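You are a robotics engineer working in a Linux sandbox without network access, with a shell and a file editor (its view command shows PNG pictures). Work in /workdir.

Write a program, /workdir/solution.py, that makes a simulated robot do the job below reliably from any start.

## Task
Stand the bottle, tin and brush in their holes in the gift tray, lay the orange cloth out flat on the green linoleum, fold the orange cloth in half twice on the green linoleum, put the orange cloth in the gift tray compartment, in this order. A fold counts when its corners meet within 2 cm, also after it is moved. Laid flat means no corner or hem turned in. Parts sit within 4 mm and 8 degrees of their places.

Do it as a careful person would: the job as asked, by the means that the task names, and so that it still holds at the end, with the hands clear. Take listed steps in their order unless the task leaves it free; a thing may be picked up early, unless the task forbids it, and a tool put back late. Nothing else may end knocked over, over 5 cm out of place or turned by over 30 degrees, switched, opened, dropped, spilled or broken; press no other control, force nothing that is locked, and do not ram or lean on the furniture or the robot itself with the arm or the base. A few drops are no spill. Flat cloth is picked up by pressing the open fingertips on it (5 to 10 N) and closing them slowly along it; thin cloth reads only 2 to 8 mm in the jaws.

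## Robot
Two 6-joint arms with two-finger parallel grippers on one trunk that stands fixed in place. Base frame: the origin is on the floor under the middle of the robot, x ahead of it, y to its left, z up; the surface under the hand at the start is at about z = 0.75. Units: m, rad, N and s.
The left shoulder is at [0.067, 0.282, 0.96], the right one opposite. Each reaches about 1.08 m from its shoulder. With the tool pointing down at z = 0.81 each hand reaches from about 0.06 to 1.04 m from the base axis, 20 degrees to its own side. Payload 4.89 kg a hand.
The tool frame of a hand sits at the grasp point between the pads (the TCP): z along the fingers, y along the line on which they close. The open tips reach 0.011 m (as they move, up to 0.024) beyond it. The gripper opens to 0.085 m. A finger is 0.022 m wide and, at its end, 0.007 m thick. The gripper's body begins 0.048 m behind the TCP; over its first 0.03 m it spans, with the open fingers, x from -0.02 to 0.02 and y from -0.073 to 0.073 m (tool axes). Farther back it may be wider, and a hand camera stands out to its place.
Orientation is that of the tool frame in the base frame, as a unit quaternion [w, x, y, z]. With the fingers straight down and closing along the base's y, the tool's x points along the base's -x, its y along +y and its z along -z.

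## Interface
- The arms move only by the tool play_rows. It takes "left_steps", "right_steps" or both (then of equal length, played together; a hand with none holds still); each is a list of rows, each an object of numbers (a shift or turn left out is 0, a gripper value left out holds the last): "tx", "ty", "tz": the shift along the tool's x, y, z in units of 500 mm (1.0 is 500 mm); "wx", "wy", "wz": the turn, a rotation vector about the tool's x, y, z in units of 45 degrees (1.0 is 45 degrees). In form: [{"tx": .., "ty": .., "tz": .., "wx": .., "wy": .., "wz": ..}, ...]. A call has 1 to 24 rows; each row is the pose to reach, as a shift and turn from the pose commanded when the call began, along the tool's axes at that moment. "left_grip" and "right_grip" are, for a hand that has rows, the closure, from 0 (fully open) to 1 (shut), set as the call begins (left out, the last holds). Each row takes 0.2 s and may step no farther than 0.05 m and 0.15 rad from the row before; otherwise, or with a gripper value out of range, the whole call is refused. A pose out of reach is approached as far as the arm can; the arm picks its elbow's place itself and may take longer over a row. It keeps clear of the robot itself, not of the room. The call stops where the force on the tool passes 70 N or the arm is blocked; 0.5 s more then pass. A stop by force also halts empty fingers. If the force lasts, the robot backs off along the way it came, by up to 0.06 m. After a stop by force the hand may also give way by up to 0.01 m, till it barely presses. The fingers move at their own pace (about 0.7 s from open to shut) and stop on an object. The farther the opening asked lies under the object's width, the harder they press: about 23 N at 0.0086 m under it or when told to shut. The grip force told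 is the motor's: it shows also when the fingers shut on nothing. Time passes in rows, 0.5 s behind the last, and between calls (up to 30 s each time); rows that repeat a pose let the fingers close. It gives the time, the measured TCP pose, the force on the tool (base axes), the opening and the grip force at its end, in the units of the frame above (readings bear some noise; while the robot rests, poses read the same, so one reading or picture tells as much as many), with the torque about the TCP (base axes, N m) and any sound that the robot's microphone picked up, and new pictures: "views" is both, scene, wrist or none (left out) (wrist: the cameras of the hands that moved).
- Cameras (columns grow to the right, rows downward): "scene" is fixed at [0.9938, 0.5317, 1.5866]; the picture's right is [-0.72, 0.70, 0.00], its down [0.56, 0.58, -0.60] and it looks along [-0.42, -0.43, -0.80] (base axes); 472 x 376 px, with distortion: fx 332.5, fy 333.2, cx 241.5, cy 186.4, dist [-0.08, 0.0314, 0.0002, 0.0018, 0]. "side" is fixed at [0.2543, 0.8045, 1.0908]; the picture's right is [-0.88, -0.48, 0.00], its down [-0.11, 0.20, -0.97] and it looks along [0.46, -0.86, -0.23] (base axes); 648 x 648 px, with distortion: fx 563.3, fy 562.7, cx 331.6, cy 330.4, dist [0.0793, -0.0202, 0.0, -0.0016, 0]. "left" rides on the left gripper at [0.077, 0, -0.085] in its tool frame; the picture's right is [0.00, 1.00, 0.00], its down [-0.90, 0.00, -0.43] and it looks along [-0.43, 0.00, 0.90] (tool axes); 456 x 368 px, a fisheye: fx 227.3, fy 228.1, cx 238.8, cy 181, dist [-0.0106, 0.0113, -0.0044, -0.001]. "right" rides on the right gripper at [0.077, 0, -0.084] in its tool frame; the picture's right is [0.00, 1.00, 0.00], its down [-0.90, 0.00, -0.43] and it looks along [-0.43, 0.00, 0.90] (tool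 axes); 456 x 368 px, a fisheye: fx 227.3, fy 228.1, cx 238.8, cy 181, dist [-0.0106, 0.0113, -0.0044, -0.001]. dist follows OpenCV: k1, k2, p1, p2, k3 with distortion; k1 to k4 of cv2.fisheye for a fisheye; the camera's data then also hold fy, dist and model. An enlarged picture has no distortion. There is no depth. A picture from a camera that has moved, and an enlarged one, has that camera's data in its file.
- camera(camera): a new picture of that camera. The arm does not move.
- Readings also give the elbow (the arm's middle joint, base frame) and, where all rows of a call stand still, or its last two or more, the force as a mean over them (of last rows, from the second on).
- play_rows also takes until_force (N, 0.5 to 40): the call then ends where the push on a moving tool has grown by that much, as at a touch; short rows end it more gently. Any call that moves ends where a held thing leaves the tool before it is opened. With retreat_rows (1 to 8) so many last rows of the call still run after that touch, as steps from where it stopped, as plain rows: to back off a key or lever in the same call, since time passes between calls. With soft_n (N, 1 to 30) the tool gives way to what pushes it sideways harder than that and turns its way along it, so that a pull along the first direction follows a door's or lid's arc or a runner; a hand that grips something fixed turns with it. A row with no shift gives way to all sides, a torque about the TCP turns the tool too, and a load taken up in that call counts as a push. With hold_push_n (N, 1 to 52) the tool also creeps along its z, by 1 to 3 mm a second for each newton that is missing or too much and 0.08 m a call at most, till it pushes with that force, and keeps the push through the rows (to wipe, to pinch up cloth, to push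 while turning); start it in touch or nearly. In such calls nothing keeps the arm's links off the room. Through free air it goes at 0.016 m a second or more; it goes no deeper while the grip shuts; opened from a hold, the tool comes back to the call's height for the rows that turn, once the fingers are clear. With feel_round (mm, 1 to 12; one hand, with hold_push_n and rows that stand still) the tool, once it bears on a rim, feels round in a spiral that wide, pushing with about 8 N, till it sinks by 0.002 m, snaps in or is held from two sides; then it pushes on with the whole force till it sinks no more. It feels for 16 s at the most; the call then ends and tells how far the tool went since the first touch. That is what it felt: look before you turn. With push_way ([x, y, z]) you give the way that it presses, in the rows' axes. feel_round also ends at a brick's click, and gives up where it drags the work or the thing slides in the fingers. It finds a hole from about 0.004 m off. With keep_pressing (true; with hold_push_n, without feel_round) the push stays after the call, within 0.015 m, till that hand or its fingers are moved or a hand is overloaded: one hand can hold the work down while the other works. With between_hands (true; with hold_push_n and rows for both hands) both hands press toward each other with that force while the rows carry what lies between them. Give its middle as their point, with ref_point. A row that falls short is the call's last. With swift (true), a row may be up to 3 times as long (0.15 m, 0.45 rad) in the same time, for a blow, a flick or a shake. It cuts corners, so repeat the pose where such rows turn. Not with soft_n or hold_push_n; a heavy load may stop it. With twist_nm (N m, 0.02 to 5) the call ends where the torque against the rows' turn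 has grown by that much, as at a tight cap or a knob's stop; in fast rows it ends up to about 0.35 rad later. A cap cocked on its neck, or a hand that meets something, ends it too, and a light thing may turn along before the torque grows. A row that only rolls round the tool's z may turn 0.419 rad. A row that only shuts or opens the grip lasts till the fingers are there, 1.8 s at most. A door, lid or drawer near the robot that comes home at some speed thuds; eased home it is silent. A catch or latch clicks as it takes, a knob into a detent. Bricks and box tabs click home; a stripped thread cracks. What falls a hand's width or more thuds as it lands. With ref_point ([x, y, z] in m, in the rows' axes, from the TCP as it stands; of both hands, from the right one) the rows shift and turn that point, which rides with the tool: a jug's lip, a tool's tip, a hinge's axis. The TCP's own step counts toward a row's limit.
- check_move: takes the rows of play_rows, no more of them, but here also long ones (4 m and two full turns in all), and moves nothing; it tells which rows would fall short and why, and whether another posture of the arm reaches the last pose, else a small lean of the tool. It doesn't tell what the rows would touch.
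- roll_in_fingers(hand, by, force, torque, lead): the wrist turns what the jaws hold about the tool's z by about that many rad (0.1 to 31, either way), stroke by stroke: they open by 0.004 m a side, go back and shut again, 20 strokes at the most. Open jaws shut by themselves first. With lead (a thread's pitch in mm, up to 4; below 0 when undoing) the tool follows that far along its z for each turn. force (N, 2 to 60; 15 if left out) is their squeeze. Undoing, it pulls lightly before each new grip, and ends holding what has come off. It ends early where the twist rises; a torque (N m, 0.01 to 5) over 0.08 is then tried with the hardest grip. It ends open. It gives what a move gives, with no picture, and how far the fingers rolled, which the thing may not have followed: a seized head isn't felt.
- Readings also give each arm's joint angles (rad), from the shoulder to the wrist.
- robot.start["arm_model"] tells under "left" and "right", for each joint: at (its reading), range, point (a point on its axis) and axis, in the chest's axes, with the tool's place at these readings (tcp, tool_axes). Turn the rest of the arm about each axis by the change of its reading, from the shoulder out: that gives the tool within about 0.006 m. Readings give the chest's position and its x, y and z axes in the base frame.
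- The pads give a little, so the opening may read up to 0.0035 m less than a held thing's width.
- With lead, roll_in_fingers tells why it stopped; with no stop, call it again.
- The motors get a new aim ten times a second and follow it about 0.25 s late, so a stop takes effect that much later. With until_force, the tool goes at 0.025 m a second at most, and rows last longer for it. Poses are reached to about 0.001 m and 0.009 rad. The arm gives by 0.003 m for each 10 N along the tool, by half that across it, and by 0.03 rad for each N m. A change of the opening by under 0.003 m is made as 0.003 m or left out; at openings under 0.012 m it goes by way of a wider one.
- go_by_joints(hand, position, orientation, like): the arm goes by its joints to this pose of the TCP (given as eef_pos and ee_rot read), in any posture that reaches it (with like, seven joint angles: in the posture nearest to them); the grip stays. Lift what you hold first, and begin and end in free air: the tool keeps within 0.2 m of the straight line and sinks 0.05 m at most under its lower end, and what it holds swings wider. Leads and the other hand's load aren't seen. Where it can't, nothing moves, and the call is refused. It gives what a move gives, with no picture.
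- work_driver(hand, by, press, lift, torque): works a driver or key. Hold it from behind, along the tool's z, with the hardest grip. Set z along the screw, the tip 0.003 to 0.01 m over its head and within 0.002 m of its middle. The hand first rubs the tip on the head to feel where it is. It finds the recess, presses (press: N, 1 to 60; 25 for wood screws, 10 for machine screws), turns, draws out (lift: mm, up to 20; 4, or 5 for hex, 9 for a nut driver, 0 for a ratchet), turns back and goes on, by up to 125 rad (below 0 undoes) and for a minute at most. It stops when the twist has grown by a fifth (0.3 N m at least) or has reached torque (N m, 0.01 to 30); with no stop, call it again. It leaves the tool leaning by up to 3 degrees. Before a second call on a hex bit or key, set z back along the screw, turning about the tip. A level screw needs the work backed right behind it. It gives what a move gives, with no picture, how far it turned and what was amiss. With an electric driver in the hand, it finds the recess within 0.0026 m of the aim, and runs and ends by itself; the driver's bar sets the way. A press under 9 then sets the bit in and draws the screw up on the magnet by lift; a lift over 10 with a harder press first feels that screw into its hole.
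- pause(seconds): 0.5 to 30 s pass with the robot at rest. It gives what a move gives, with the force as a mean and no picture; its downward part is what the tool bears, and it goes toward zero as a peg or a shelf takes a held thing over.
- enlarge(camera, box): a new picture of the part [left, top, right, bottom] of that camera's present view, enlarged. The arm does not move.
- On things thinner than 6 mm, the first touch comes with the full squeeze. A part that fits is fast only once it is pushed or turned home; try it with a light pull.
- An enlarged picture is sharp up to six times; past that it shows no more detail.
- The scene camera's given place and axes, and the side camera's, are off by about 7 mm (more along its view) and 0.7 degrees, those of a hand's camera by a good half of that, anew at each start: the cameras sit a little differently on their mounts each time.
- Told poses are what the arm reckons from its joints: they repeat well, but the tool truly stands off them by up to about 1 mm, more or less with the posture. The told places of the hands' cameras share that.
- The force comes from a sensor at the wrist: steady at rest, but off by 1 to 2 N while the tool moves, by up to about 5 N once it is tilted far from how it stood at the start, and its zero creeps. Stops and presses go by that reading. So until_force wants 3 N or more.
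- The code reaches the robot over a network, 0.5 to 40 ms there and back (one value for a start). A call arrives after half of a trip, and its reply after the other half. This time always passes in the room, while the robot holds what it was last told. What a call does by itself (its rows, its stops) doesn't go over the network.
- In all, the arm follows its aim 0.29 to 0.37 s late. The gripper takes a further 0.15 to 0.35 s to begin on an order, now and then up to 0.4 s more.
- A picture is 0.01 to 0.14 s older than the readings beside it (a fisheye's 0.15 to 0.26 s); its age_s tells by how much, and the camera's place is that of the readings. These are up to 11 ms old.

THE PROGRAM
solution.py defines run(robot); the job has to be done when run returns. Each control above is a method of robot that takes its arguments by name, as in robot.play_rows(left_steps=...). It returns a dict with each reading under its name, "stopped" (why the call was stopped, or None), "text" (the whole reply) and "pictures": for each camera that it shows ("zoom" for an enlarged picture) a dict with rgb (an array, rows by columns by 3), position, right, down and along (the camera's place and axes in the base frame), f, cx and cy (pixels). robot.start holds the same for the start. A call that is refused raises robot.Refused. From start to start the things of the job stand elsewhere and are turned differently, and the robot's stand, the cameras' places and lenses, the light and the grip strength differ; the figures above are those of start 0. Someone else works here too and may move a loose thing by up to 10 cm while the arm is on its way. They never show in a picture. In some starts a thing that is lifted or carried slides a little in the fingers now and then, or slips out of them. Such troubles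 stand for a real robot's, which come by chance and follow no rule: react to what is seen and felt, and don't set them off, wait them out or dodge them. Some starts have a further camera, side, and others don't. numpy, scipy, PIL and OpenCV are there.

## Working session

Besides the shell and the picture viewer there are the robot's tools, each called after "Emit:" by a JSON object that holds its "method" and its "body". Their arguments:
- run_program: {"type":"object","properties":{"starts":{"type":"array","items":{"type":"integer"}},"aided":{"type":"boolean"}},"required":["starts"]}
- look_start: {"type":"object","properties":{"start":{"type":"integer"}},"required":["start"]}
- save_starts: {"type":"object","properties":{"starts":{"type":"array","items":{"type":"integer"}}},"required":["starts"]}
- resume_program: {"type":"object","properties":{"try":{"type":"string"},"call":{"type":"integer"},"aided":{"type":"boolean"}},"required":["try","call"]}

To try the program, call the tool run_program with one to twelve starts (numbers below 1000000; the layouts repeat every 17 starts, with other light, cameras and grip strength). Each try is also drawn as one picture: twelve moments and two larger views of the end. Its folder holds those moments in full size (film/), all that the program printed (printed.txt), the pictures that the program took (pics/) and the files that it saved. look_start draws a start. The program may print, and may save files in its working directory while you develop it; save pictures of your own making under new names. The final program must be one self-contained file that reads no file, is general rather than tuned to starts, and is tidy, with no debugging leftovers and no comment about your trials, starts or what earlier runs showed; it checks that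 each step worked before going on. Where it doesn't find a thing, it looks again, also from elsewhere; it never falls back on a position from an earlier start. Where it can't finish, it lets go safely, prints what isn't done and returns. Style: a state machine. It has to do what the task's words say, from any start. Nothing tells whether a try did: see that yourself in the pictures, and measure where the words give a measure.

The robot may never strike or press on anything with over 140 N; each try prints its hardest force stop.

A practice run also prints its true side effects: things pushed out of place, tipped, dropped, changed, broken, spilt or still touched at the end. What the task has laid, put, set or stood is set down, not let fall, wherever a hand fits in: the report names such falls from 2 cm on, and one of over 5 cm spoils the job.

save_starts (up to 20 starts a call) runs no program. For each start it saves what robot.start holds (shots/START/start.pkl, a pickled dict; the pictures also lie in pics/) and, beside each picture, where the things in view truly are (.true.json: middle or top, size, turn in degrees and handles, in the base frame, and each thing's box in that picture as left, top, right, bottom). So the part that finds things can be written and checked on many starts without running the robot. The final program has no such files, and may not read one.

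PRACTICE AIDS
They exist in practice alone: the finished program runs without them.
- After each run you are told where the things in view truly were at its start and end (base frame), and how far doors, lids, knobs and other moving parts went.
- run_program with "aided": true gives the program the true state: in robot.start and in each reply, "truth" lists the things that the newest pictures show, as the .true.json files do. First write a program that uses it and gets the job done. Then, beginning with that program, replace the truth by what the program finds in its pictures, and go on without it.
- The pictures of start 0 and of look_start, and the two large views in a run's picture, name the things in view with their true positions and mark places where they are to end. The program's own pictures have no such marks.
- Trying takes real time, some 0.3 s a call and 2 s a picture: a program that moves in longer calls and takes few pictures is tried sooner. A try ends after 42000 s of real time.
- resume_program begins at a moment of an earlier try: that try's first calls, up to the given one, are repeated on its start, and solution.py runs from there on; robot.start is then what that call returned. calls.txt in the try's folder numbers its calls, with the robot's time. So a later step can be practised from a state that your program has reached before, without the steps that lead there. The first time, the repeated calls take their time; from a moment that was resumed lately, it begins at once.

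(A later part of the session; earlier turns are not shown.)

```bash
cd /workdir/dev; cat core.py
```

```text
import time
from collections import Counter, namedtuple
from enum import Enum
from functools import lru_cache

import cv2
import numpy as np
from scipy import ndimage
from scipy.optimize import least_squares
from scipy.spatial.transform import Rotation, Slerp

HANDS = ("left", "right")
SIDE = dict(left=1, right=-1)
UP = np.array([0.0, 0.0, 1.0])
AHEAD = np.array([1.0, 0.0])
DOWN = np.diag([-1.0, 1.0, -1.0])
FULL_OPENING = 0.0853
TABLE = 0.75


# ---------------------------------------------------------------- geometry

def unit(v):
    v = np.asarray(v, float)
    return v / (np.linalg.norm(v) + 1e-12)


def norm(v):
    return float(np.linalg.norm(v))


def heading(v):
    return float(np.arctan2(v[1], v[0]))


def way(angle):
    return np.array([np.cos(angle), np.sin(angle)])


def across(v):
    """The vector turned a quarter turn to the left."""
    return np.array([-v[1], v[0]])


def wrap(angle, period=2 * np.pi):
    return (angle + period / 2) % period - period / 2


def at(xy, z):
    return np.array([xy[0], xy[1], z], float)


def spin(rotvec):
    return Rotation.from_rotvec(rotvec).as_matrix()


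def tool(yaw=0.0, pitch=0.0):
    """Fingers down, turned by yaw and swung forward by pitch about the line on which they close."""
    return spin(UP * yaw) @ spin([0, -pitch, 0]) @ DOWN


def leaned(rot, toward, angle):
    """The orientation with the fingers swung by angle toward a level direction."""
    return spin(-angle * at(across(unit(toward)), 0)) @ rot


def facing(toward, dip, camera):
    """Fingers one over the other, pointing along a level direction and dipped; the camera to the left (1) or right (-1)."""
    return leaned(tool(heading(toward) - camera * np.pi / 2), toward, np.pi / 2 - dip)


def yaw_of(rot):
    return wrap(heading(rot[:, 1]) - np.pi / 2)


def turn_between(start, end):
    """The turn from one orientation to another in tool axes, the way round that the wrist can go."""
    turn = Rotation.from_matrix(start.T @ end).as_rotvec()
    swing = yaw_of(end) - yaw_of(start)
    if abs(swing) > 2 and (start @ turn)[2] * swing < 0:
        turn = turn * (1 - 2 * np.pi / norm(turn))
    return turn


def tip_reach(opening):
    """How far the finger tips stand out beyond the TCP at this opening."""
    return float(np.interp(opening, [0, 0.02, 0.038, 0.06, 0.08, 0.0853],
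                           [0.0245, 0.0245, 0.023, 0.0193, 0.013, 0.011]))


def gripper_boxes(opening):
    """One half of the gripper as boxes: spans along the tool's x, y and z."""
    w, tip = opening / 2, tip_reach(opening)
    return [((-0.011, 0.011), (w, w + 0.007), (tip - 0.04, tip)),
            ((-0.011, 0.011), (w, w + 0.015), (tip - 0.04, tip - 0.018)),
            ((-0.018, 0.018), (w, w + 0.030), (tip - 0.06, tip - 0.040)),
            ((-0.02, 0.02), (0, max(0.062, w + 0.031)), (-0.078, -0.048))]


def lattice(spans, spacing=0.01):
    axes = [np.linspace(low, high, int((high - low) / spacing) + 2) for low, high in spans]
    return np.stack(np.meshgrid(*axes), -1).reshape(-1, len(spans))


@lru_cache(maxsize=None)
def gripper_balls(opening):
    """The gripper and its camera as balls in the tool's axes: rows of x, y, z and radius."""
    half = np.vstack([lattice(box) for box in gripper_boxes(opening)])
    skin = np.c_[np.vstack([half, half * [1, -1, 1]]), np.zeros(2 * len(half))]
    shaft = [(0, 0, -z, 0.045) for z in np.arange(0.1, 0.26, 0.03)]
    return np.vstack([skin, (0.077, 0, -0.095, 0.028), (0.045, 0, -0.1, 0.025), shaft])


def placed(balls, pos, rot):
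    return np.c_[pos + balls[:, :3] @ rot.T, balls[:, 3]]


# ---------------------------------------------------------------- arms

class Arms:
    """Moves both arms in base coordinates and keeps the newest readings."""

    def __init__(self, robot):
        self.robot = robot
        self.last = robot.start
        self.moved = False
        self.links = {h: self._links(h) for h in HANDS}

    def _links(self, hand):
        model = self.robot.start["arm_model"][hand]
        point = np.array(model["point"]) + self.robot.start["chest position"]
        side = unit(model["axis"][1])
        flat = lambda v: norm(v - side * (v @ side))
        return dict(base=point[0], offset=float((point[6] - point[0]) @ side),
                    length=flat(point[3] - point[0]) + flat(point[4] - point[3]),
                    wrist=flat(point[6] - point[4] - UP * (point[6][2] - point[4][2])),
                    hand=float(point[4][2] - model["tcp"][2] - self.robot.start["chest position"][2]))

    def _wrist(self, hand, pos, rot):
        """Where the forearm ends, the way from there to the wrist, and the way from the wrist to the tool's axis."""
        link = self.links[hand]
        wrist = np.asarray(pos) - link["hand"] * rot[:, 2]
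        out = (wrist - link["base"])[:2]
        side = at(across(way(heading(out) - np.arcsin(np.clip(link["offset"] / norm(out), -1, 1)))), 0)
        ahead = unit(np.cross(rot[:, 2], side)) * link["wrist"]
        return wrist - link["offset"] * side - ahead, link["offset"] * side, ahead

    def spare_reach(self, hand, pos, rot):
        """How much farther the arm could stretch at this pose; below 0 it is out of reach."""
        return self.links[hand]["length"] - norm(self._wrist(hand, pos, rot)[0] - self.links[hand]["base"])

    def body(self, hand, pos, rot, opening):
        """The gripper, its camera and the wrist at a pose as balls: rows of x, y, z and radius."""
        end, side, ahead = self._wrist(hand, pos, rot)
        back = unit(at(self.links[hand]["base"] - end, 0))
        wrist = [end + side * t for t in np.arange(-0.2, 1.2, 0.15)] + [end + side + ahead / 2]
        wrist += [end + back * t for t in (0.04, 0.08, 0.12)]
        return np.vstack([placed(gripper_balls(round(opening, 3)), pos, rot), np.c_[wrist, np.full(len(wrist), 0.045)]])

    def pos(self, hand):
        return np.array(self.last[hand + "_eef_pos"], float)

    def rot(self, hand):
        w, x, y, z = self.last[hand + "_ee_rot"]
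        return Rotation.from_quat([x, y, z, w]).as_matrix()

    def opening(self, hand):
        return float(self.last[hand + "_width"])

    def force(self, hand):
        return np.array(self.last[hand + "_force"], float)

    def tips(self, hand):
        return self.pos(hand) + self.rot(hand)[:, 2] * tip_reach(self.opening(hand))

    def call(self, name, **args):
        reply = getattr(self.robot, name)(**args)
        if "left_eef_pos" in reply:
            self.last = reply
        self.moved = name == "play_rows"
        return reply

    def _rows(self, hand, poses):
        pos, rot = self.pos(hand), self.rot(hand)
        rows = []
        for p, r in poses:
            shift = rot.T @ (p - pos) / 0.5
            turn = Rotation.from_matrix(rot.T @ r).as_rotvec() / (np.pi / 4)
            rows.append(dict(zip(("tx", "ty", "tz", "wx", "wy", "wz"), map(float, np.r_[shift, turn]))))
        return rows

    @staticmethod
    def _grips(hands, opening):
        if opening is None:
            return {}
        if not isinstance(opening, dict):
            opening = dict.fromkeys(hands, opening)
        return {h + "_grip": float(np.clip(1 - w / FULL_OPENING, 0, 1)) for h, w in opening.items()}

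    def go(self, *stops, step=0.047, rest=0, opening=None, **options):
        """Goes through the stops: dicts of hand -> (position, orientation or None), with a step of their own if given."""
        hands = [h for h in HANDS if any(h in stop for stop in stops)]
        now = {h: (self.pos(h), self.rot(h)) for h in hands}
        path = {h: [] for h in hands}
        for stop in stops:
            legs, count = {}, 0
            for h in hands:
                p, r = stop.get(h, now[h])
                p, r = np.asarray(p, float), now[h][1] if r is None else r
                turn = turn_between(now[h][1], r)
                legs[h] = (now[h], p - now[h][0], turn)
                rows = max(norm(p - now[h][0]) / stop.get("step", step), norm(turn) / (0.3 if options.get("swift") else 0.14))
                count = max(count, int(np.ceil(rows - 0.01)))
                now[h] = (p, r)
            for h, ((p, r), shift, turn) in legs.items():
                path[h] += [(p + shift * k / count, r @ spin(turn * k / count)) for k in range(1, count + 1)]
        for h in hands:
            path[h] += [now[h]] * max(rest, not path[h])
        for first in range(0, len(path[hands[0]]), 24):
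            rows = {h + "_steps": self._rows(h, path[h][first:first + 24]) for h in hands}
            reply = self.call("play_rows", **rows, **self._grips(hands, opening), **options)
            if reply.get("stopped"):
                break
            opening = None
        return reply

    def grip(self, hands, opening, rows=1, **options):
        steps = {h + "_steps": [{}] * rows for h in hands}
        return self.call("play_rows", **steps, **self._grips(hands, opening), **options)


# ---------------------------------------------------------------- pictures

def project(pic, points):
    """The pixels at which points of the base frame appear in a picture."""
    d = np.asarray(points, float) - pic["position"]
    x, y, z = d @ pic["right"], d @ pic["down"], d @ pic["along"]
    k = pic.get("dist")
    if pic.get("model") == "fisheye":
        r = np.hypot(x, y) + 1e-12
        t = np.arctan2(r, z)
        t = t * np.polyval([k[3], k[2], k[1], k[0], 1], t * t)
        u, v = x / r * t, y / r * t
    else:
        z = np.maximum(z, 1e-3)
        u, v = x / z, y / z
        if k is not None:
            r2 = np.minimum(u * u + v * v, 4)
            gain = np.polyval([k[4], k[1], k[0], 1], r2)
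            u, v = (u * gain + 2 * k[2] * u * v + k[3] * (r2 + 2 * u * u),
                    v * gain + k[2] * (r2 + 2 * v * v) + 2 * k[3] * u * v)
    return np.stack([pic["cx"] + pic["f"] * u, pic["cy"] + pic.get("fy", pic["f"]) * v], -1)


class Plan:
    """A picture redrawn as seen from straight above on one level: rows follow x, columns y."""

    def __init__(self, pic, centre, half, z, cell=0.001):
        half = np.broadcast_to(half, 2)
        self.origin, self.cell, self.z = np.asarray(centre[:2], float) - half, cell, z
        self.eye = np.asarray(pic["position"])
        rows, cols = np.mgrid[:int(2 * half[0] / cell) + 1, :int(2 * half[1] / cell) + 1]
        self.xy = self.place(np.stack([cols, rows], -1))
        self.uv = project(pic, np.dstack([self.xy, np.full(rows.shape, z)])).astype(np.float32)
        self.rgb = self.redraw(pic["rgb"])
        self.seen = self.redraw(pic.get("free", np.ones(pic["rgb"].shape[:2])).astype(np.float32)) > 0.99

    def redraw(self, image):
        return cv2.remap(np.ascontiguousarray(image), self.uv[..., 0], self.uv[..., 1], cv2.INTER_LINEAR)

    def place(self, pixels):
        return self.origin + np.asarray(pixels, float)[..., ::-1] * self.cell

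    def pixel(self, xy):
        return ((np.asarray(xy, float)[..., :2] - self.origin) / self.cell)[..., ::-1]

    def sample(self, image, xy):
        pixels = self.pixel(xy)
        return ndimage.map_coordinates(image.astype(np.float32), [pixels[..., 1].ravel(), pixels[..., 0].ravel()],
                                       order=1).reshape(pixels.shape[:-1])


def tints(rgb, blur=0.8):
    """Redness, yellowness and brightness of each pixel."""
    smooth = cv2.GaussianBlur(rgb.astype(np.float32), (0, 0), blur) + 2
    r, g, b = np.moveaxis(np.log(smooth), -1, 0)
    return np.dstack([r - g, g - b, np.log(smooth.max(-1))])


def free_view(pic, pos, rot, opening):
    """The pixels of a hand's picture that its own gripper does not cover."""
    free = np.ones(pic["rgb"].shape[:2], np.uint8)
    for box in gripper_boxes(opening):
        grid = lattice(np.array(box) + [-0.002, 0.002])
        for side in (1, -1):
            pixels = np.clip(project(pic, pos + (grid * [1, side, 1]) @ rot.T), -2e4, 2e4)
            cv2.fillConvexPoly(free, cv2.convexHull(pixels.astype(np.int32)), 0)
    return (free > 0) & (cv2.blur(pic["rgb"].max(-1), (3, 3)) > 6)
```

```bash
cd /workdir/dev; cat fold.py job.py
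```

```text
# ---------------------------------------------------------------- folding the cloth and putting it away

OVERHANG, DIP, SPLAY = 0.024, 0.35, 1.2
LANDING_DIPS = (0.65, 0.8, 0.98)
HALF_DIAGONAL = CLOTH / np.sqrt(8)


def scooping(hand):
    """How a hand comes in from the side, along the table's edge."""
    return facing(way(-SIDE[hand] * SPLAY), DIP, -SIDE[hand])


def flip(hand, start, end, dip):
    """The way of a hand's finger tips through a fold; it turns over with its corner and lands at this dip."""
    halfway = leaned(tool(SIDE[hand] * np.pi / 2), (0, -SIDE[hand]), 1.1)
    landed = facing(way(np.pi + SIDE[hand] * SPLAY), dip, SIDE[hand])
    turns = Slerp([0, 0.5, 1], Rotation.from_matrix([scooping(hand), halfway, landed]))
    arc = ((0, 0, 0), (0.1, 0.25, 0.1), (0.25, 0.58, 0.25), (0.5, 0.82, 0.5), (0.75, 0.62, 0.75), (0.9, 0.3, 0.9), (1, 0, 1))
    if Folder.LEAD:
        arc = ((0, 0, 0), (0.045, 0.03, 0.38), (0.1, 0.25, 0.55), (0.25, 0.58, 0.68), (0.5, 0.82, 0.75), (0.75, 0.62, 0.88), (0.9, 0.3, 0.97), (1, 0, 1))
    return [(at(start + (end - start) * t, TABLE + 0.016 + 0.004 * t + rise * norm(end - start) / 2), turns(turned).as_matrix())
            for t, rise, turned in arc]


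def swept(path):
    """The room that the shut gripper takes up along such a way, and as it is drawn out at the end."""
    tips, rot = path[-1]
    path = path + [(tips - at(unit(rot[:2, 2]), 0) * 0.036, rot)]
    return np.vstack([placed(gripper_balls(0.015), *by_tips(*leg)) for leg in path])


class Folder:
    """Takes the cloth by its faces where it is slid over the table's edge, which leaves no pleats in it."""
    LEAD = 0

    def __init__(self, cloth):
        self.cloth, self.bench, self.arms = cloth, cloth.bench, cloth.arms

    def needed_room(self):
        """The room beside the cloth's place that laying out and folding take up, as balls."""
        points, _ = rim((CLOTH / 2, CLOTH / 2), self.cloth.place, 0.02)
        start = np.array([self.bench.edge - 0.014, self.cloth.place[1] - CLOTH / 2 + 0.022])
        balls = swept(flip("right", start, start + AHEAD * (CLOTH - 0.02), LANDING_DIPS[-1])) + (0, 0, 0, 0.008)
        return np.vstack([np.c_[points, np.tile((TABLE + 0.12, 0.1), (len(points), 1))], balls[balls[:, 2] < TABLE + 0.15]])

    def _to_edge(self, sheet, side):
        """Slides the cloth until the side from this corner to the one before it overhangs the table's edge evenly.

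        Gives the view of it there, and its length from each hand's corner to the far end.
        """
        edge, quad = self.bench.edge, np.roll(sheet.quad, -side, 0)
        for _ in range(6):
            if quad[:, 0].min() > edge + 0.004:
                lengths = dict(right=norm(quad[0] - quad[1]), left=norm(quad[3] - quad[2]))
            for hand, near, far in (("right", 0, 1), ("left", 3, 2)):
                quad[near] = quad[far] + unit(quad[near] - quad[far]) * lengths[hand]
            if np.abs(edge - quad[[0, 3], 0] - OVERHANG).max() < 0.004 and abs(quad[:, 1].mean() - self.cloth.place[1]) < 0.015:
                return sheet, lengths
            turn = wrap(np.pi / 2 - heading(quad[3] - quad[0]))
            goal = np.array([edge + np.mean(list(lengths.values())) / 2 - OVERHANG + 0.04 * (abs(turn) > 0.3), self.cloth.place[1]])
            self.cloth.glide(quad.mean(0), goal, turn)
            area, sheet = sheet.area, self.cloth.view("left", goal, 0.18)
            if abs(sheet.area / area - 1) > 0.15:
                raise Trouble("the cloth has not slid as a whole")
            quad = sheet.quad.copy()
        raise Trouble("the cloth does not come to lie at the table's edge")

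    def _under(self, rots, tips, opening, **step):
        """The poses with the tip of each hand's lower finger at its point."""
        for hand, rot in rots.items():
            step[hand] = (tips[hand] - rot[:, 2] * tip_reach(opening) + rot[:, 1] * np.sign(rot[2, 1]) * opening / 2, rot)
        return step

    def _scoop_ends(self, places):
        """Comes in from both sides under the overhanging hem and takes its ends by their faces."""
        rots = {h: scooping(h) for h in HANDS}

        def under(back, out, z, opening, **step):
            x = self.bench.edge - 0.011 * np.sin(SPLAY) - out
            tips = {h: np.array([x, places[h], TABLE + z]) - at(unit(rots[h][:2, 2]), 0) * back for h in HANDS}
            return self._under(rots, tips, opening, **step)

        self.bench.travel(0.058, **under(0.05, 0.003, 0.06, 0.058))
        self.bench.move(under(0.05, 0.003, -0.028, 0.058), under(0, 0.003, -0.028, 0.058, step=0.02))
        self.cloth.holding = list(HANDS)
        self.arms.go(under(0, 0.004, 0, 0, step=0.005), rest=1, opening=0)
        self.cloth.check_hold()

    def fold(self, sheet, side):
        """Lays the corners of one side, from this corner to the one before it, on those of the opposite side."""
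        arms, edge = self.arms, self.bench.edge
        sheet, lengths = self._to_edge(sheet, side)
        far = dict(left=sheet.quad[2], right=sheet.quad[1])
        brink = sheet.line[np.abs(sheet.line[:, 0] - edge - 0.014) < 0.008, 1]
        hems = {h: np.median(brink[SIDE[h] * (brink - sheet.middle[1]) > 0]) for h in HANDS}
        self._scoop_ends({h: hems[h] - SIDE[h] * 0.022 for h in HANDS})
        paths = {}
        for hand in HANDS:
            axis, start = unit(far[hand] - (edge + 0.014, hems[hand])), arms.tips(hand)[:2] - (0, SIDE[hand] * 0.001)
            end = start + axis * (2 * (far[hand] - start) @ axis - lengths[hand])
            paths[hand] = max((flip(hand, start, end, dip) for dip in LANDING_DIPS),
                              key=lambda path: min(0.008, clearance(swept(path), self.bench.things)))
        self.cloth.carry(*[dict(zip(HANDS, legs)) for legs in zip(*paths.values())], step=0.025)
        self.cloth.release({h: -0.036 * unit(arms.rot(h)[:2, 2]) for h in HANDS})
        self.cloth.seen_at = (far["left"] + far["right"]) / 2 - AHEAD * CLOTH / 4

    def corner_to_edge(self, sheet, corner):
        """Slides the folded cloth until this corner points over the table's edge; gives the cloth's pose there."""
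        y = max(0.05, self.bench.lino[1] + 0.05)
        middle, aim = sheet.quad.mean(0), heading(sheet.quad[corner] - sheet.quad.mean(0))
        for _ in range(4):
            turn = wrap(np.pi - aim)
            if abs(turn) < 0.12:
                goal = np.array([self.bench.edge + HALF_DIAGONAL - 0.045, y])
                self.cloth.glide(middle, goal, turn, 0.05)
                return Pose(goal, np.pi / 4)
            goal = np.array([self.bench.edge + HALF_DIAGONAL + 0.012, y])
            self.cloth.glide(middle, goal, turn * 1.03, 0.05)
            sheet = self.cloth.view("left", goal, 0.14)
            if not sheet.is_folded(CLOTH / 2, CLOTH / 2):
                raise Trouble("the folded cloth has not slid as a whole")
            middle = sheet.quad.mean(0)
            aim = np.pi + np.mean([wrap(heading(xy - middle), np.pi / 2) for xy in sheet.quad])
        raise Trouble("the folded cloth does not turn")

    def scoop_corner(self, y):
        """Takes the overhanging corner by its faces with the right hand, lifting it on the lower finger."""
        rots = dict(right=facing(AHEAD, DIP, 1))
        under = lambda out, z, opening, **step: self._under(
            rots, dict(right=np.array([self.bench.edge - out, y, TABLE + z])), opening, **step)
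        self.bench.travel(FULL_OPENING, **under(0.056, 0.06, FULL_OPENING), **self.cloth.idle("right"))
        self.bench.move(under(0.066, -0.05, FULL_OPENING), under(0.008, -0.05, FULL_OPENING, step=0.02),
                        under(0.009, -0.012, FULL_OPENING, step=0.02))
        self.cloth.holding = ["right"]
        for opening, out, z in ((0.05, 0.007, -0.008), (0.02, 0.007, -0.004), (0, 0.004, 0)):
            self.arms.go(under(out, z, opening), rest=2, opening=opening)
        self.cloth.check_hold()

    def way_in(self, things, depth=0.037):
        """The roomiest way of laying the cloth, held at this depth by a corner, along a diagonal of the compartment:
        the room, the way from that corner inward, the hand's orientation and the path of its finger tips."""
        tray, length, ways = things["tray"], 2 * HALF_DIAGONAL - depth, []
        around = {name: pose for name, pose in things.items() if name not in ("tray", "stack")}
        for inward in way(tray.yaw + np.pi / 4 + np.arange(4) * np.pi / 2).T:
            end = tray.world(COMPARTMENT[0]) + inward * (0.008 - HALF_DIAGONAL + depth)
            path = [at(end + inward * ahead, TRAY_FLOOR + z) for ahead, z in (
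                (length + 0.02, length + 0.04), (length - 0.02, length - 0.005), (length * 0.4, length * 0.5), (0, 0.016))]
            for dip in (0.88, 1.05, 1.2) * bool(inward[0] > -0.4):
                rot = facing(inward, dip, 1)
                room = min(self.bench.room("right", *by_tips(point, rot), 0.015, around)
                           for point in (*path, path[-1] + at(-depth * inward, 0.016)))
                ways.append((min(room, 0.012) + 0.002 * inward[0] - 0.01 * dip, len(ways), room, inward, rot, path))
        return max(ways)[2:]

    def lay_in(self):
        """Hangs the folded cloth from its corner and lays it down in the compartment."""
        arms = self.arms
        _, inward, rot, path = self.way_in(self.bench.things)
        start, level = arms.tips("right"), facing(AHEAD, 0.88, 1)
        legs = ((start + UP * 0.02, arms.rot("right")), (start + (0.05, 0, 0.11), level),
                (at(start + (0.12, 0, 0), path[0][2]), level), (path[0], rot))
        self.cloth.carry(*[dict(right=leg) for leg in legs], step=0.03, rest=3)
        self.cloth.carry(*[dict(right=(point, rot)) for point in path[1:]], step=0.025)
        self.cloth.release(dict(right=-0.039 * inward), 0.016)
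        self.cloth.seen_at = self.bench.things["tray"].world(COMPARTMENT[0])


# ---------------------------------------------------------------- the job

class State(Enum):
    """The steps of the job: what each has to bring about, and how often it may be entered."""
    SURVEY = ("finding the things", 3)
    STAND_PARTS = ("standing the parts in their holes", 16)
    MAKE_ROOM = ("clearing the linoleum", 4)
    LAY_FLAT = ("laying the cloth out flat", 32)
    FOLD_ONCE = ("the first fold", 5)
    FOLD_TWICE = ("the second fold", 6)
    STOW = ("putting the cloth in the compartment", 5)
    TIDY_UP = ("putting the tray back and checking it", 4)
    DONE = ("done", 0)


class Job:
    """Each state's method does a step, checks it and gives the next state; after trouble the hands let go and the
    state is entered again."""

    def __init__(self, robot):
        self.robot, self.bench = robot, Bench(robot)
        self.tray, self.cloth = Tray(self.bench), Cloth(self.bench)
        self.spreader, self.folder = Spreader(self.cloth), Folder(self.cloth)
        self.sheet = self.open_corner = None

    def run(self):
        state, visits = State.SURVEY, Counter()
        while state is not State.DONE and visits[state] < state.value[1]:
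            visits[state] += 1
            try:
                state = getattr(self, state.name.lower())()
            except (Trouble, self.robot.Refused) as trouble:
                print(f"Trouble with {state.value[0]}: {trouble}.")
                self.let_go()
        self.withdraw()
        if state is not State.DONE:
            steps = list(State)
            print("Not done: " + ", ".join(step.value[0] for step in steps[steps.index(state):-1]) + ".")

    def let_go(self):
        self.sheet = None
        for action in (self.tray.let_go, self.cloth.let_go, self.raise_hands):
            try:
                action()
            except (Trouble, self.robot.Refused) as trouble:
                print(f"Trouble with letting go: {trouble}.")

    def raise_hands(self):
        arms = self.bench.arms
        for hand in HANDS:
            if arms.pos(hand)[2] < TABLE + 0.12 and not self.tray.grasp:
                arms.grip([hand], min(arms.opening(hand) + 0.016, FULL_OPENING))
                if arms.pos(hand)[2] < TABLE + 0.03 and arms.rot(hand)[2, 2] > -0.5:
                    arms.go({hand: (arms.pos(hand) - at(unit(arms.rot(hand)[:2, 2]), 0) * 0.05, None)})
                self.bench.lift_off([hand], TABLE + 0.14 - arms.pos(hand)[2])

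    def withdraw(self):
        try:
            if self.bench.lino is not None:
                self.bench.travel(**{h: self.bench.parked(h) for h in HANDS})
        except (Trouble, self.robot.Refused) as trouble:
            print(f"Trouble with withdrawing: {trouble}.")

    def view_cloth(self):
        """The newest view of the cloth, if nothing has touched it since; else a new one."""
        sheet, self.sheet = self.sheet, None
        return sheet or self.cloth.look()

    def survey(self):
        self.bench.find_lino()
        self.bench.survey()
        self.bench.find_edge()
        return State.STAND_PARTS

    def stand_parts(self):
        tray = self.tray
        name = next((name for name in PARTS if name not in tray.filled), None)
        if name is None:
            return State.MAKE_ROOM
        tray.find()
        short = lambda pose: tray.lack_of_reach(pose, [middle for middle, _ in HOLES.values()])
        if short(self.bench.things["tray"]) > 0.008 and tray.free_shift(short).any():
            tray.slide(tray.free_shift(short))
        tray.take(name)
        tray.set_in()
        if not tray.stands(name):
            raise Trouble(f"the {name} does not stand in its hole")
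        return State.STAND_PARTS

    def make_room(self):
        tray = self.tray
        tray.find()
        needed = self.folder.needed_room()
        fault = lambda pose: max(0, -clearance(needed, tray.solids(pose))) + 0.3 * tray.lack_of_reach(pose, [COMPARTMENT[0]])
        shift = tray.free_shift(fault)
        if fault(self.bench.things["tray"]) < 0.005 or norm(shift) < 0.015:
            return State.LAY_FLAT
        tray.slide(shift)
        return State.MAKE_ROOM

    def lay_flat(self):
        sheet = self.view_cloth()
        if self.spreader.lies_flat(sheet):
            self.sheet = sheet
            return State.FOLD_ONCE
        self.spreader.improve(sheet)
        return State.LAY_FLAT

    def fold_once(self):
        sheet = self.view_cloth()
        if not sheet.is_flat():
            return State.LAY_FLAT
        self.folder.fold(sheet, 0)
        self.sheet = self.cloth.look()
        return State.FOLD_TWICE

    def fold_twice(self):
        sheet = self.view_cloth()
        if not sheet.is_folded(CLOTH, CLOTH / 2):
            self.sheet = sheet
            return State.LAY_FLAT
        self.folder.fold(sheet, 3 if sheet.sides[0] < sheet.sides[1] else 0)
        self.sheet = self.cloth.look()
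        self.open_corner = 2
        return State.STOW

    def stow(self):
        sheet, things = self.view_cloth(), self.bench.things
        if not sheet.is_folded(CLOTH / 2, CLOTH / 2):
            self.sheet = sheet
            return State.LAY_FLAT
        things["stack"] = self.folder.corner_to_edge(sheet, self.open_corner)
        try:
            self.bring_back(lambda pose: max(0, 0.006 - self.folder.way_in(dict(things, **self.tray.solids(pose)))[0]))
        finally:
            stack = things.pop("stack")
        self.folder.scoop_corner(stack.xy[1])
        self.folder.lay_in()
        return State.TIDY_UP

    def bring_back(self, fault):
        """Slides the tray back to where it stood, or as near to that as its pose there has no fault."""
        tray = self.tray
        for _ in range(2):
            home = self.bench.things["tray"].xy - tray.shifted
            shift = tray.free_shift(lambda pose: 0.3 * norm(pose.xy - home) + fault(pose))
            if norm(shift) > 0.025:
                tray.slide(shift)

    def tidy_up(self):
        tray = self.bench.things["tray"]
        sheet = self.cloth.view("right", tray.world(COMPARTMENT[0]), 0.15, TRAY_FLOOR + 0.008)
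        self.tray.find()
        inside = outside(self.bench.things["tray"].local(sheet.line), COMPARTMENT[1], COMPARTMENT[0]).max() < 0
        print("inside", inside, sheet.sides, sheet.is_folded(CLOTH / 2, CLOTH / 2))
        self.bring_back(lambda pose: 0)
        return State.DONE


def run(robot):
    Job(robot).run()
```

```bash
cd /workdir/dev; cat calib.py things.py
```

```text
# ---------------------------------------------------------------- hand cameras

AXES = ("right", "down", "along")


def remounted(pic, fix):
    """The picture with its camera shifted by fix[:3] and turned by fix[3:], both in the axes of its tool."""
    turn = pic["tool"] @ spin(fix[3:]) @ pic["tool"].T
    return dict(pic, position=pic["position"] + pic["tool"] @ fix[:3], **{a: turn @ pic[a] for a in AXES})


def crest(before, top, after):
    """Where a parabola through three values has its top, counted from the middle one."""
    return 0.5 * (before - after) / (before - 2 * top + after - 1e-9)


def table_matches(one, other, centre, half):
    """Pairs of places at which two pictures show the same mark on the table."""
    plans = [Plan(pic, centre, half, TABLE) for pic in (one, other)]
    greys = [cv2.cvtColor(plan.rgb, cv2.COLOR_RGB2GRAY).astype(np.float32) for plan in plans]
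    greys = [cv2.GaussianBlur(g, (0, 0), 0.8) - cv2.GaussianBlur(g, (0, 0), 5) for g in greys]
    size, roam = 12, 20
    usable = (tints(plans[0].rgb)[..., 0] < 0.4) & (plans[0].rgb.max(-1) > 60) & plans[0].seen & plans[1].seen
    usable = ndimage.minimum_filter(usable, 2 * size + 5)
    usable[:size + roam] = usable[-size - roam:] = usable[:, :size + roam] = usable[:, -size - roam:] = False
    marks = cv2.goodFeaturesToTrack(greys[0], 150, 0.005, 10, mask=usable.astype(np.uint8), blockSize=15)
    pairs = []
    for col, row in ([] if marks is None else marks[:, 0].astype(int)):
        patch, field = [g[row - r:row + r + 1, col - r:col + r + 1] for g, r in zip(greys, (size, size + roam))]
        score = cv2.matchTemplate(field, patch, cv2.TM_CCOEFF_NORMED)
        i, j = np.unravel_index(np.argmax(score), score.shape)
        if score[i, j] > 0.8 and 0 < min(i, j) and max(i, j) < 2 * roam:
            shift = np.array([j + crest(*score[i, j - 1:j + 2]), i + crest(*score[i - 1:i + 2, j])]) - roam
            pairs.append([at(plans[0].place(np.array([col, row]) + d), TABLE) for d in (0, shift)])
    return np.array(pairs).reshape(-1, 2, 3)


def mount_error(pics, centre, half):
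    """How a hand's camera is off its told place, from pictures of one piece of table at several turns."""
    links = [(a, b, table_matches(a, b, centre, half)) for i, a in enumerate(pics) for b in pics[:i]]
    spread = np.array([0.003] * 3 + [0.006] * 3)

    def landed(pic, points, fix):
        eye = pic["position"] + pic["tool"] @ fix[:3]
        rays = (points - pic["position"]) @ pic["tool"] @ spin(fix[3:]).T @ pic["tool"].T
        return (eye + rays * (TABLE - eye[2]) / rays[:, 2:])[:, :2]

    def gaps(fix):
        return np.vstack([landed(a, pairs[:, 0], fix) - landed(b, pairs[:, 1], fix) for a, b, pairs in links])

    best = np.zeros(6)
    if len(gaps(best)) < 30:
        return best, 0
    for scale in np.repeat([0.01, 0.004, 0.002, 0.001], 4):
        weight = 1 / (1 + np.sum(gaps(best) ** 2, 1, keepdims=True) / scale ** 2)
        best = least_squares(lambda fix: np.r_[(gaps(fix) * weight).ravel() / 0.001, fix / spread],
                             best, x_scale=spread, max_nfev=3).x
    return best, int(np.sum(np.linalg.norm(gaps(best), axis=1) < 0.001))


# ---------------------------------------------------------------- things

LINO = 0.19
CLOTH = 0.28
TRAY_TOP = TABLE + 0.03
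TRAY_HALF = (0.1027, 0.1358)
COMPARTMENT = ((0.0, 0.0332), (0.0962, 0.096))
HOLES = {"bottle": ((-0.0695, -0.1004), 0.0179), "tin": ((-0.0077, -0.1), 0.0257),
         "brush": ((0.0648, -0.1), (0.0273, 0.013))}

# Redness, yellowness and brightness over those of the linoleum, and how far each may stray.
COLOURS = {
    "lino": ((0.0, 0.0, -0.05), (0.11, 0.09, 0.5)),
    "oak": ((0.47, 0.19, 0.33), (0.09, 0.09, 0.3)),
    "cap": ((0.32, -0.09, -0.6), (0.1, 0.085, 0.42)),
    "glass": ((0.80, 0.52, -0.55), (0.18, 0.28, 0.45)),
    "lid": ((0.42, 0.58, 0.42), (0.17, 0.28, 0.42)),
    "handle": ((0.66, 0.20, 0.25), (0.11, 0.14, 0.32)),
    "seat": ((0.38, 0.10, 0.24), (0.06, 0.08, 0.2)),
    "walnut": ((0.68, 0.24, -0.2), (0.16, 0.18, 0.45)),
    "scrap": ((1.1, -0.03, 0.0), (0.35, 0.14, 0.5)),
}


def outside(points, size, middle=(0, 0)):
    """How far points lie outside a circle (size: its radius) or a rectangle (size: half of its sides)."""
    d = np.asarray(points) - middle
    if np.isscalar(size):
        return np.linalg.norm(d, axis=-1) - size
    d = np.abs(d) - size
    return np.linalg.norm(np.maximum(d, 0), axis=-1) + np.minimum(d.max(-1), 0)


def rim(size, middle=(0, 0), spacing=0.002):
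    """Points on such a circle or rectangle, and the ways that lead out of it there."""
    if np.isscalar(size):
        normals = way(np.linspace(0, 2 * np.pi, int(2 * np.pi * size / spacing), endpoint=False)).T
        return middle + size * normals, normals
    points, normals = [], []
    for n in np.array([[1, 0], [0, 1], [-1, 0], [0, -1]]):
        length = abs(across(n) @ size)
        for t in np.linspace(-0.85, 0.85, int(1.7 * length / spacing)):
            points.append(middle + n * size + across(n) * length * t)
            normals.append(n)
    return np.array(points), np.array(normals, float)


class Pose:
    """Where a thing stands, how it is turned, and the level of its foot."""

    def __init__(self, xy, yaw=0.0, base=TABLE):
        self.xy, self.yaw, self.base = np.array(xy[:2], float), float(yaw), base
        self.axes = np.array([way(yaw), across(way(yaw))])

    def world(self, points):
        return self.xy + np.asarray(points) @ self.axes

    def local(self, points):
        return (np.asarray(points)[..., :2] - self.xy) @ self.axes.T


# What a thing shows from above: (height, colour, size, middle, band of distances from its rim, weight).
LOOKS = {
    "lino": [(0, "lino", (LINO, LINO), (0, 0), (-0.03, 0), 1), (0, "lino", (LINO, LINO), (0, 0), (0, 0.02), -1)],
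    "tray": [(0.03, "oak", TRAY_HALF, (0, 0), (-1, 0), 1), (0.03, "oak", TRAY_HALF, (0, 0), (0.003, 0.03), -0.7)],
    "bottle": [(0.089, "cap", 0.0105, (0, 0), (-1, -0.002), 0.65), (0.089, "cap", 0.0105, (0, 0), (0.003, 0.008), -0.5),
               (0.06, "glass", 0.0175, (0, 0), (-0.006, 0), 0.6)],
    "tin": [(0.03, "lid", 0.02, (0, 0), (-1, -0.001), 1), (0.03, "lid", 0.02, (0, 0), (0.002, 0.012), -0.8)],
    "brush": [(0.038, "handle", (0.03, 0.014), (0, 0), (-1, -0.001), 1),
              (0.038, "handle", (0.03, 0.014), (0, 0), (0.003, 0.012), -0.9)],
    "scrap": [(0.025, "scrap", (0.0425, 0.0825), (0, 0), (-1, 0), 1),
              (0.025, "scrap", (0.0425, 0.0825), (0, 0), (0.003, 0.02), -0.7)],
    "chair": [(0.091, "seat", (0.078, 0.05), (0, -0.02), (-1, 0), 0.6),
              (0.091, "seat", (0.078, 0.07), (0, 0), (0.005, 0.02), -0.3),
              (0.222, "walnut", (0.078, 0.01), (0, 0.05), (-1, 0), 0.6),
              (0.222, "walnut", (0.078, 0.01), (0, 0.05), (0.015, 0.03), -0.3)],
}
TURNS = {"lino": [0], "bottle": [0], "tin": [0], "tray": range(0, 180, 4), "brush": range(0, 180, 10),
         "scrap": range(0, 180, 10), "chair": range(0, 360, 10)}


def likeness(pic, colour):
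    middle, stray = COLOURS[colour]
    d = (tints(pic["rgb"], 0.6) - pic["lino"] - middle) / stray
    return (1 / (1 + np.sum(d ** 4, -1))).astype(np.float32)


def locate(name, pics, centre, half, base=TABLE, cell=0.002):
    """The pose within half of centre at which the pictures best show this thing, and how well (up to about 1)."""
    reach = int(max(norm(size) + norm(middle) + band[1] for _, _, size, middle, band, _ in LOOKS[name]) / cell) + 1
    span = np.asarray(half) + reach * cell
    maps = {}
    for height, colour in {look[:2] for look in LOOKS[name]}:
        plans = [Plan(pic, centre, span, base + height, cell) for pic in pics]
        total = sum(plan.redraw(likeness(pic, colour)) * plan.seen for plan, pic in zip(plans, pics))
        maps[height, colour] = ((total + 0.025) / (sum(plan.seen for plan in plans) + 0.1)).astype(np.float32)
    grid = np.moveaxis(np.mgrid[-reach:reach + 1, -reach:reach + 1], 0, -1) * cell
    best = (-1.0, None)
    for yaw in np.radians(TURNS[name]):
        points, score = Pose((0, 0), yaw).local(grid), 0
        for height, colour, size, middle, band, weight in LOOKS[name]:
            d = outside(points, size, middle)
            kernel = ((band[0] <= d) & (d <= band[1])).astype(np.float32)
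            score = score + weight * cv2.matchTemplate(maps[height, colour], kernel / kernel.sum(), cv2.TM_CCORR)
        row, col = np.unravel_index(np.argmax(score), score.shape)
        if score[row, col] > best[0]:
            best = (float(score[row, col]), Pose(plans[0].place([col + reach, row + reach]), yaw, base))
    return best[1], best[0]


def tray_edges():
    rims = [rim(size, middle, 0.004) for middle, size in (*HOLES.values(), COMPARTMENT)]
    points, normals = rim(TRAY_HALF, spacing=0.004)
    return np.vstack([p for p, _ in rims] + [points]), np.vstack([-n for _, n in rims] + [normals])


# Edges on a thing's top: height, points, the ways in which the picture falls off there, and the tints that fall.
EDGES = {
    "lino": (0, *rim((LINO, LINO), spacing=0.006), (-1, 0, 0)),
    "tray": (0.03, *tray_edges(), (0, 0, 1)),
    "bottle": (0.089, *rim(0.0105, spacing=0.001), (-1, -0.7, 0)),
    "tin": (0.03, *rim(0.02), (0, 1, 0)),
    "brush": (0.035, *rim((0.03, 0.014), spacing=0.0015), (1.5, 0.5, 0)),
}


def fit_edges(name, pic, pose, searches=(0.006, 0.003, 0.0015)):
    """Draws a pose onto the thing's edges in a picture; also gives the share of the edges in view that agree."""
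    height, points, normals, mix = EDGES[name]
    image = tints(pic["rgb"], 0.7) @ np.array(mix, np.float32)
    free, eye = pic["free"].astype(np.float32), pic["position"]
    level, turns, rises = pose.base + height, len(TURNS[name]) > 1, name == "tray"
    for search in np.repeat(searches, 2):
        steps = np.arange(-search - 0.001, search + 0.0011, 0.00025)
        out, edge = normals @ pose.axes, pose.world(points)
        xy = edge[:, None] + out[:, None] * steps[:, None]
        uv = project(pic, np.dstack([xy, np.full(xy.shape[:2], level)])).astype(np.float32)
        profile, seen = [cv2.remap(im, uv[..., 0], uv[..., 1], cv2.INTER_LINEAR) for im in (image, free)]
        fall = (profile[:, :-8] - profile[:, 8:] + profile[:, 2:-6] - profile[:, 6:-2]) / 1.5
        seen = seen.min(1) > 0.99
        gap, strong = steps[np.argmax(fall, 1) + 4], seen & (fall.max(1) > 0.05)
        if strong.sum() < 15:
            return pose, 0.0
        arm = edge - pose.xy
        slope = np.c_[out, turns * (arm[:, 0] * out[:, 1] - arm[:, 1] * out[:, 0]),
                      (rises and search < 0.01) * np.sum((edge - eye[:2]) * out, 1) / (eye[2] - level)]
        move = np.zeros(4)
        for scale in (search, search / 2, search / 4, search / 4):
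            weight = strong / (1 + ((gap - slope @ move) / scale) ** 2)
            move = np.linalg.lstsq(np.vstack([slope * weight[:, None], np.diag([0.1, 0.1, 0.001, 0.3])]),
                                   np.r_[gap * weight, 0, 0, 0, 0.3 * (pose.base + height - level)], rcond=None)[0]
        pose, level = Pose(pose.xy + move[:2], pose.yaw + move[2], pose.base), level + move[3]
    agree, lengthwise = strong & (np.abs(gap - slope @ move) < 0.0012), np.abs(normals[:, 0]) > 0.7
    return pose, min(float(agree[kind].sum() / max(seen[kind].sum(), min(20, 0.5 * kind.sum()))) for kind in (lengthwise, ~lengthwise))


def lino_tint(pic, centre, half):
    """The tints of the largest evenly green patch on the table."""
    plan = Plan(pic, centre, half, TABLE, 0.004)
    tint = plan.redraw(tints(pic["rgb"]))
    green = np.clip(0.1 - tint[..., 0], 0, 0.4) * (tint[..., 1] > -0.05) * plan.seen
    row, col = np.unravel_index(np.argmax(cv2.blur(green.astype(np.float32), (25, 25))), green.shape)
    patch = tint[max(row - 12, 0):row + 13, max(col - 12, 0):col + 13].reshape(-1, 3)
    return np.median(patch, 0)


# The room that a thing takes up: (size, middle, height).
SOLIDS = {
    "bottle": [(0.0175, (0, 0), 0.072), (0.011, (0, 0), 0.089)],
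    "tin": [(0.025, (0, 0), 0.03)],
    "brush": [((0.03, 0.014), (0, 0), 0.04)],
    "tray": [(TRAY_HALF, (0, 0), 0.03)],
    "stack": [((CLOTH / 4, CLOTH / 4), (0, 0), 0.015)],
    "scrap": [((0.0475, 0.0875), (0, 0), 0.03)],
    "chair": [((0.08, 0.072), (0, 0), 0.095), ((0.08, 0.014), (0, 0.05), 0.255)],
}


def clearance(balls, things):
    """The least gap between balls (x, y, z, radius) and things (name -> pose)."""
    least = 1.0
    for name, pose in things.items():
        for size, middle, height in SOLIDS[name]:
            beside, over = outside(pose.local(balls), size, middle), balls[:, 2] - pose.base - height
            gap = np.where((beside > 0) & (over > 0), np.hypot(beside, over), np.maximum(beside, over))
            least = min(least, float(np.min(gap - balls[:, 3])))
    return least


def skin(name, pose):
    """A thing's foot and top as balls."""
    return np.vstack([np.c_[pose.world(points), np.full(len(points), pose.base + z), np.zeros(len(points))]
                      for size, middle, height in SOLIDS[name] for z in (0, height)
                      for points in [rim(size, middle, 0.008)[0]]])


def hidden(pic, skins):
    """The picture without the pixels that things with these skins cover above the tray."""
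    free = pic["free"].astype(np.uint8)
    for balls in skins:
        pixels = project(pic, np.c_[balls[:, :2], np.maximum(balls[:, 2], TRAY_TOP)])
        cv2.fillConvexPoly(free, cv2.convexHull(np.clip(pixels, -2e4, 2e4).astype(np.int32)), 0)
    return dict(pic, free=free > 0)


class Eyes:
    """Takes pictures, with the hands' cameras put right and the colours measured against the linoleum."""

    def __init__(self, arms):
        self.arms, self.tint = arms, {}
        self.fix = {h: np.zeros(6) for h in HANDS}
        self.mount = {}
        for hand in HANDS:
            pic, rot = arms.robot.start["pictures"][hand], arms.rot(hand)
            self.mount[hand] = dict(pic, position=rot.T @ (pic["position"] - arms.pos(hand)),
                                    **{a: rot.T @ pic[a] for a in AXES})

    def dressed(self, pic, camera):
        pic = dict(pic, lino=self.tint.get(camera), free=np.ones(pic["rgb"].shape[:2], bool))
        if camera in HANDS:
            pic = remounted(dict(pic, tool=self.arms.rot(camera)), self.fix[camera])
            pic["free"] = free_view(pic, self.arms.pos(camera), pic["tool"], self.arms.opening(camera))
        return pic

    def _take(self, name, **args):
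        if self.arms.moved:
            time.sleep(0.3)
        return self.arms.call(name, **args)["pictures"]

    def wide(self, camera):
        return self.dressed(self._take("camera", camera=camera)[camera], camera)

    def close(self, hand, centre, half, z=TABLE):
        """An enlarged picture of a level patch."""
        half = np.broadcast_to(half, 2)
        patch = np.array([at(centre[:2] + half * (i, j), z) for i in (-1, 0, 1) for j in (-1, 0, 1)])
        pixels = project(self.mount[hand], (patch - self.arms.pos(hand)) @ self.arms.rot(hand))
        height, width = self.mount[hand]["rgb"].shape[:2]
        low = np.clip(pixels.min(0), (0.08 * width, 0), (0.7 * width, 0.6 * height))
        high = np.clip(pixels.max(0), low + 60, (0.94 * width, 0.82 * height))
        return self.dressed(self._take("enlarge", camera=hand, box=[int(v) for v in (*low, *high)])["zoom"], hand)
```

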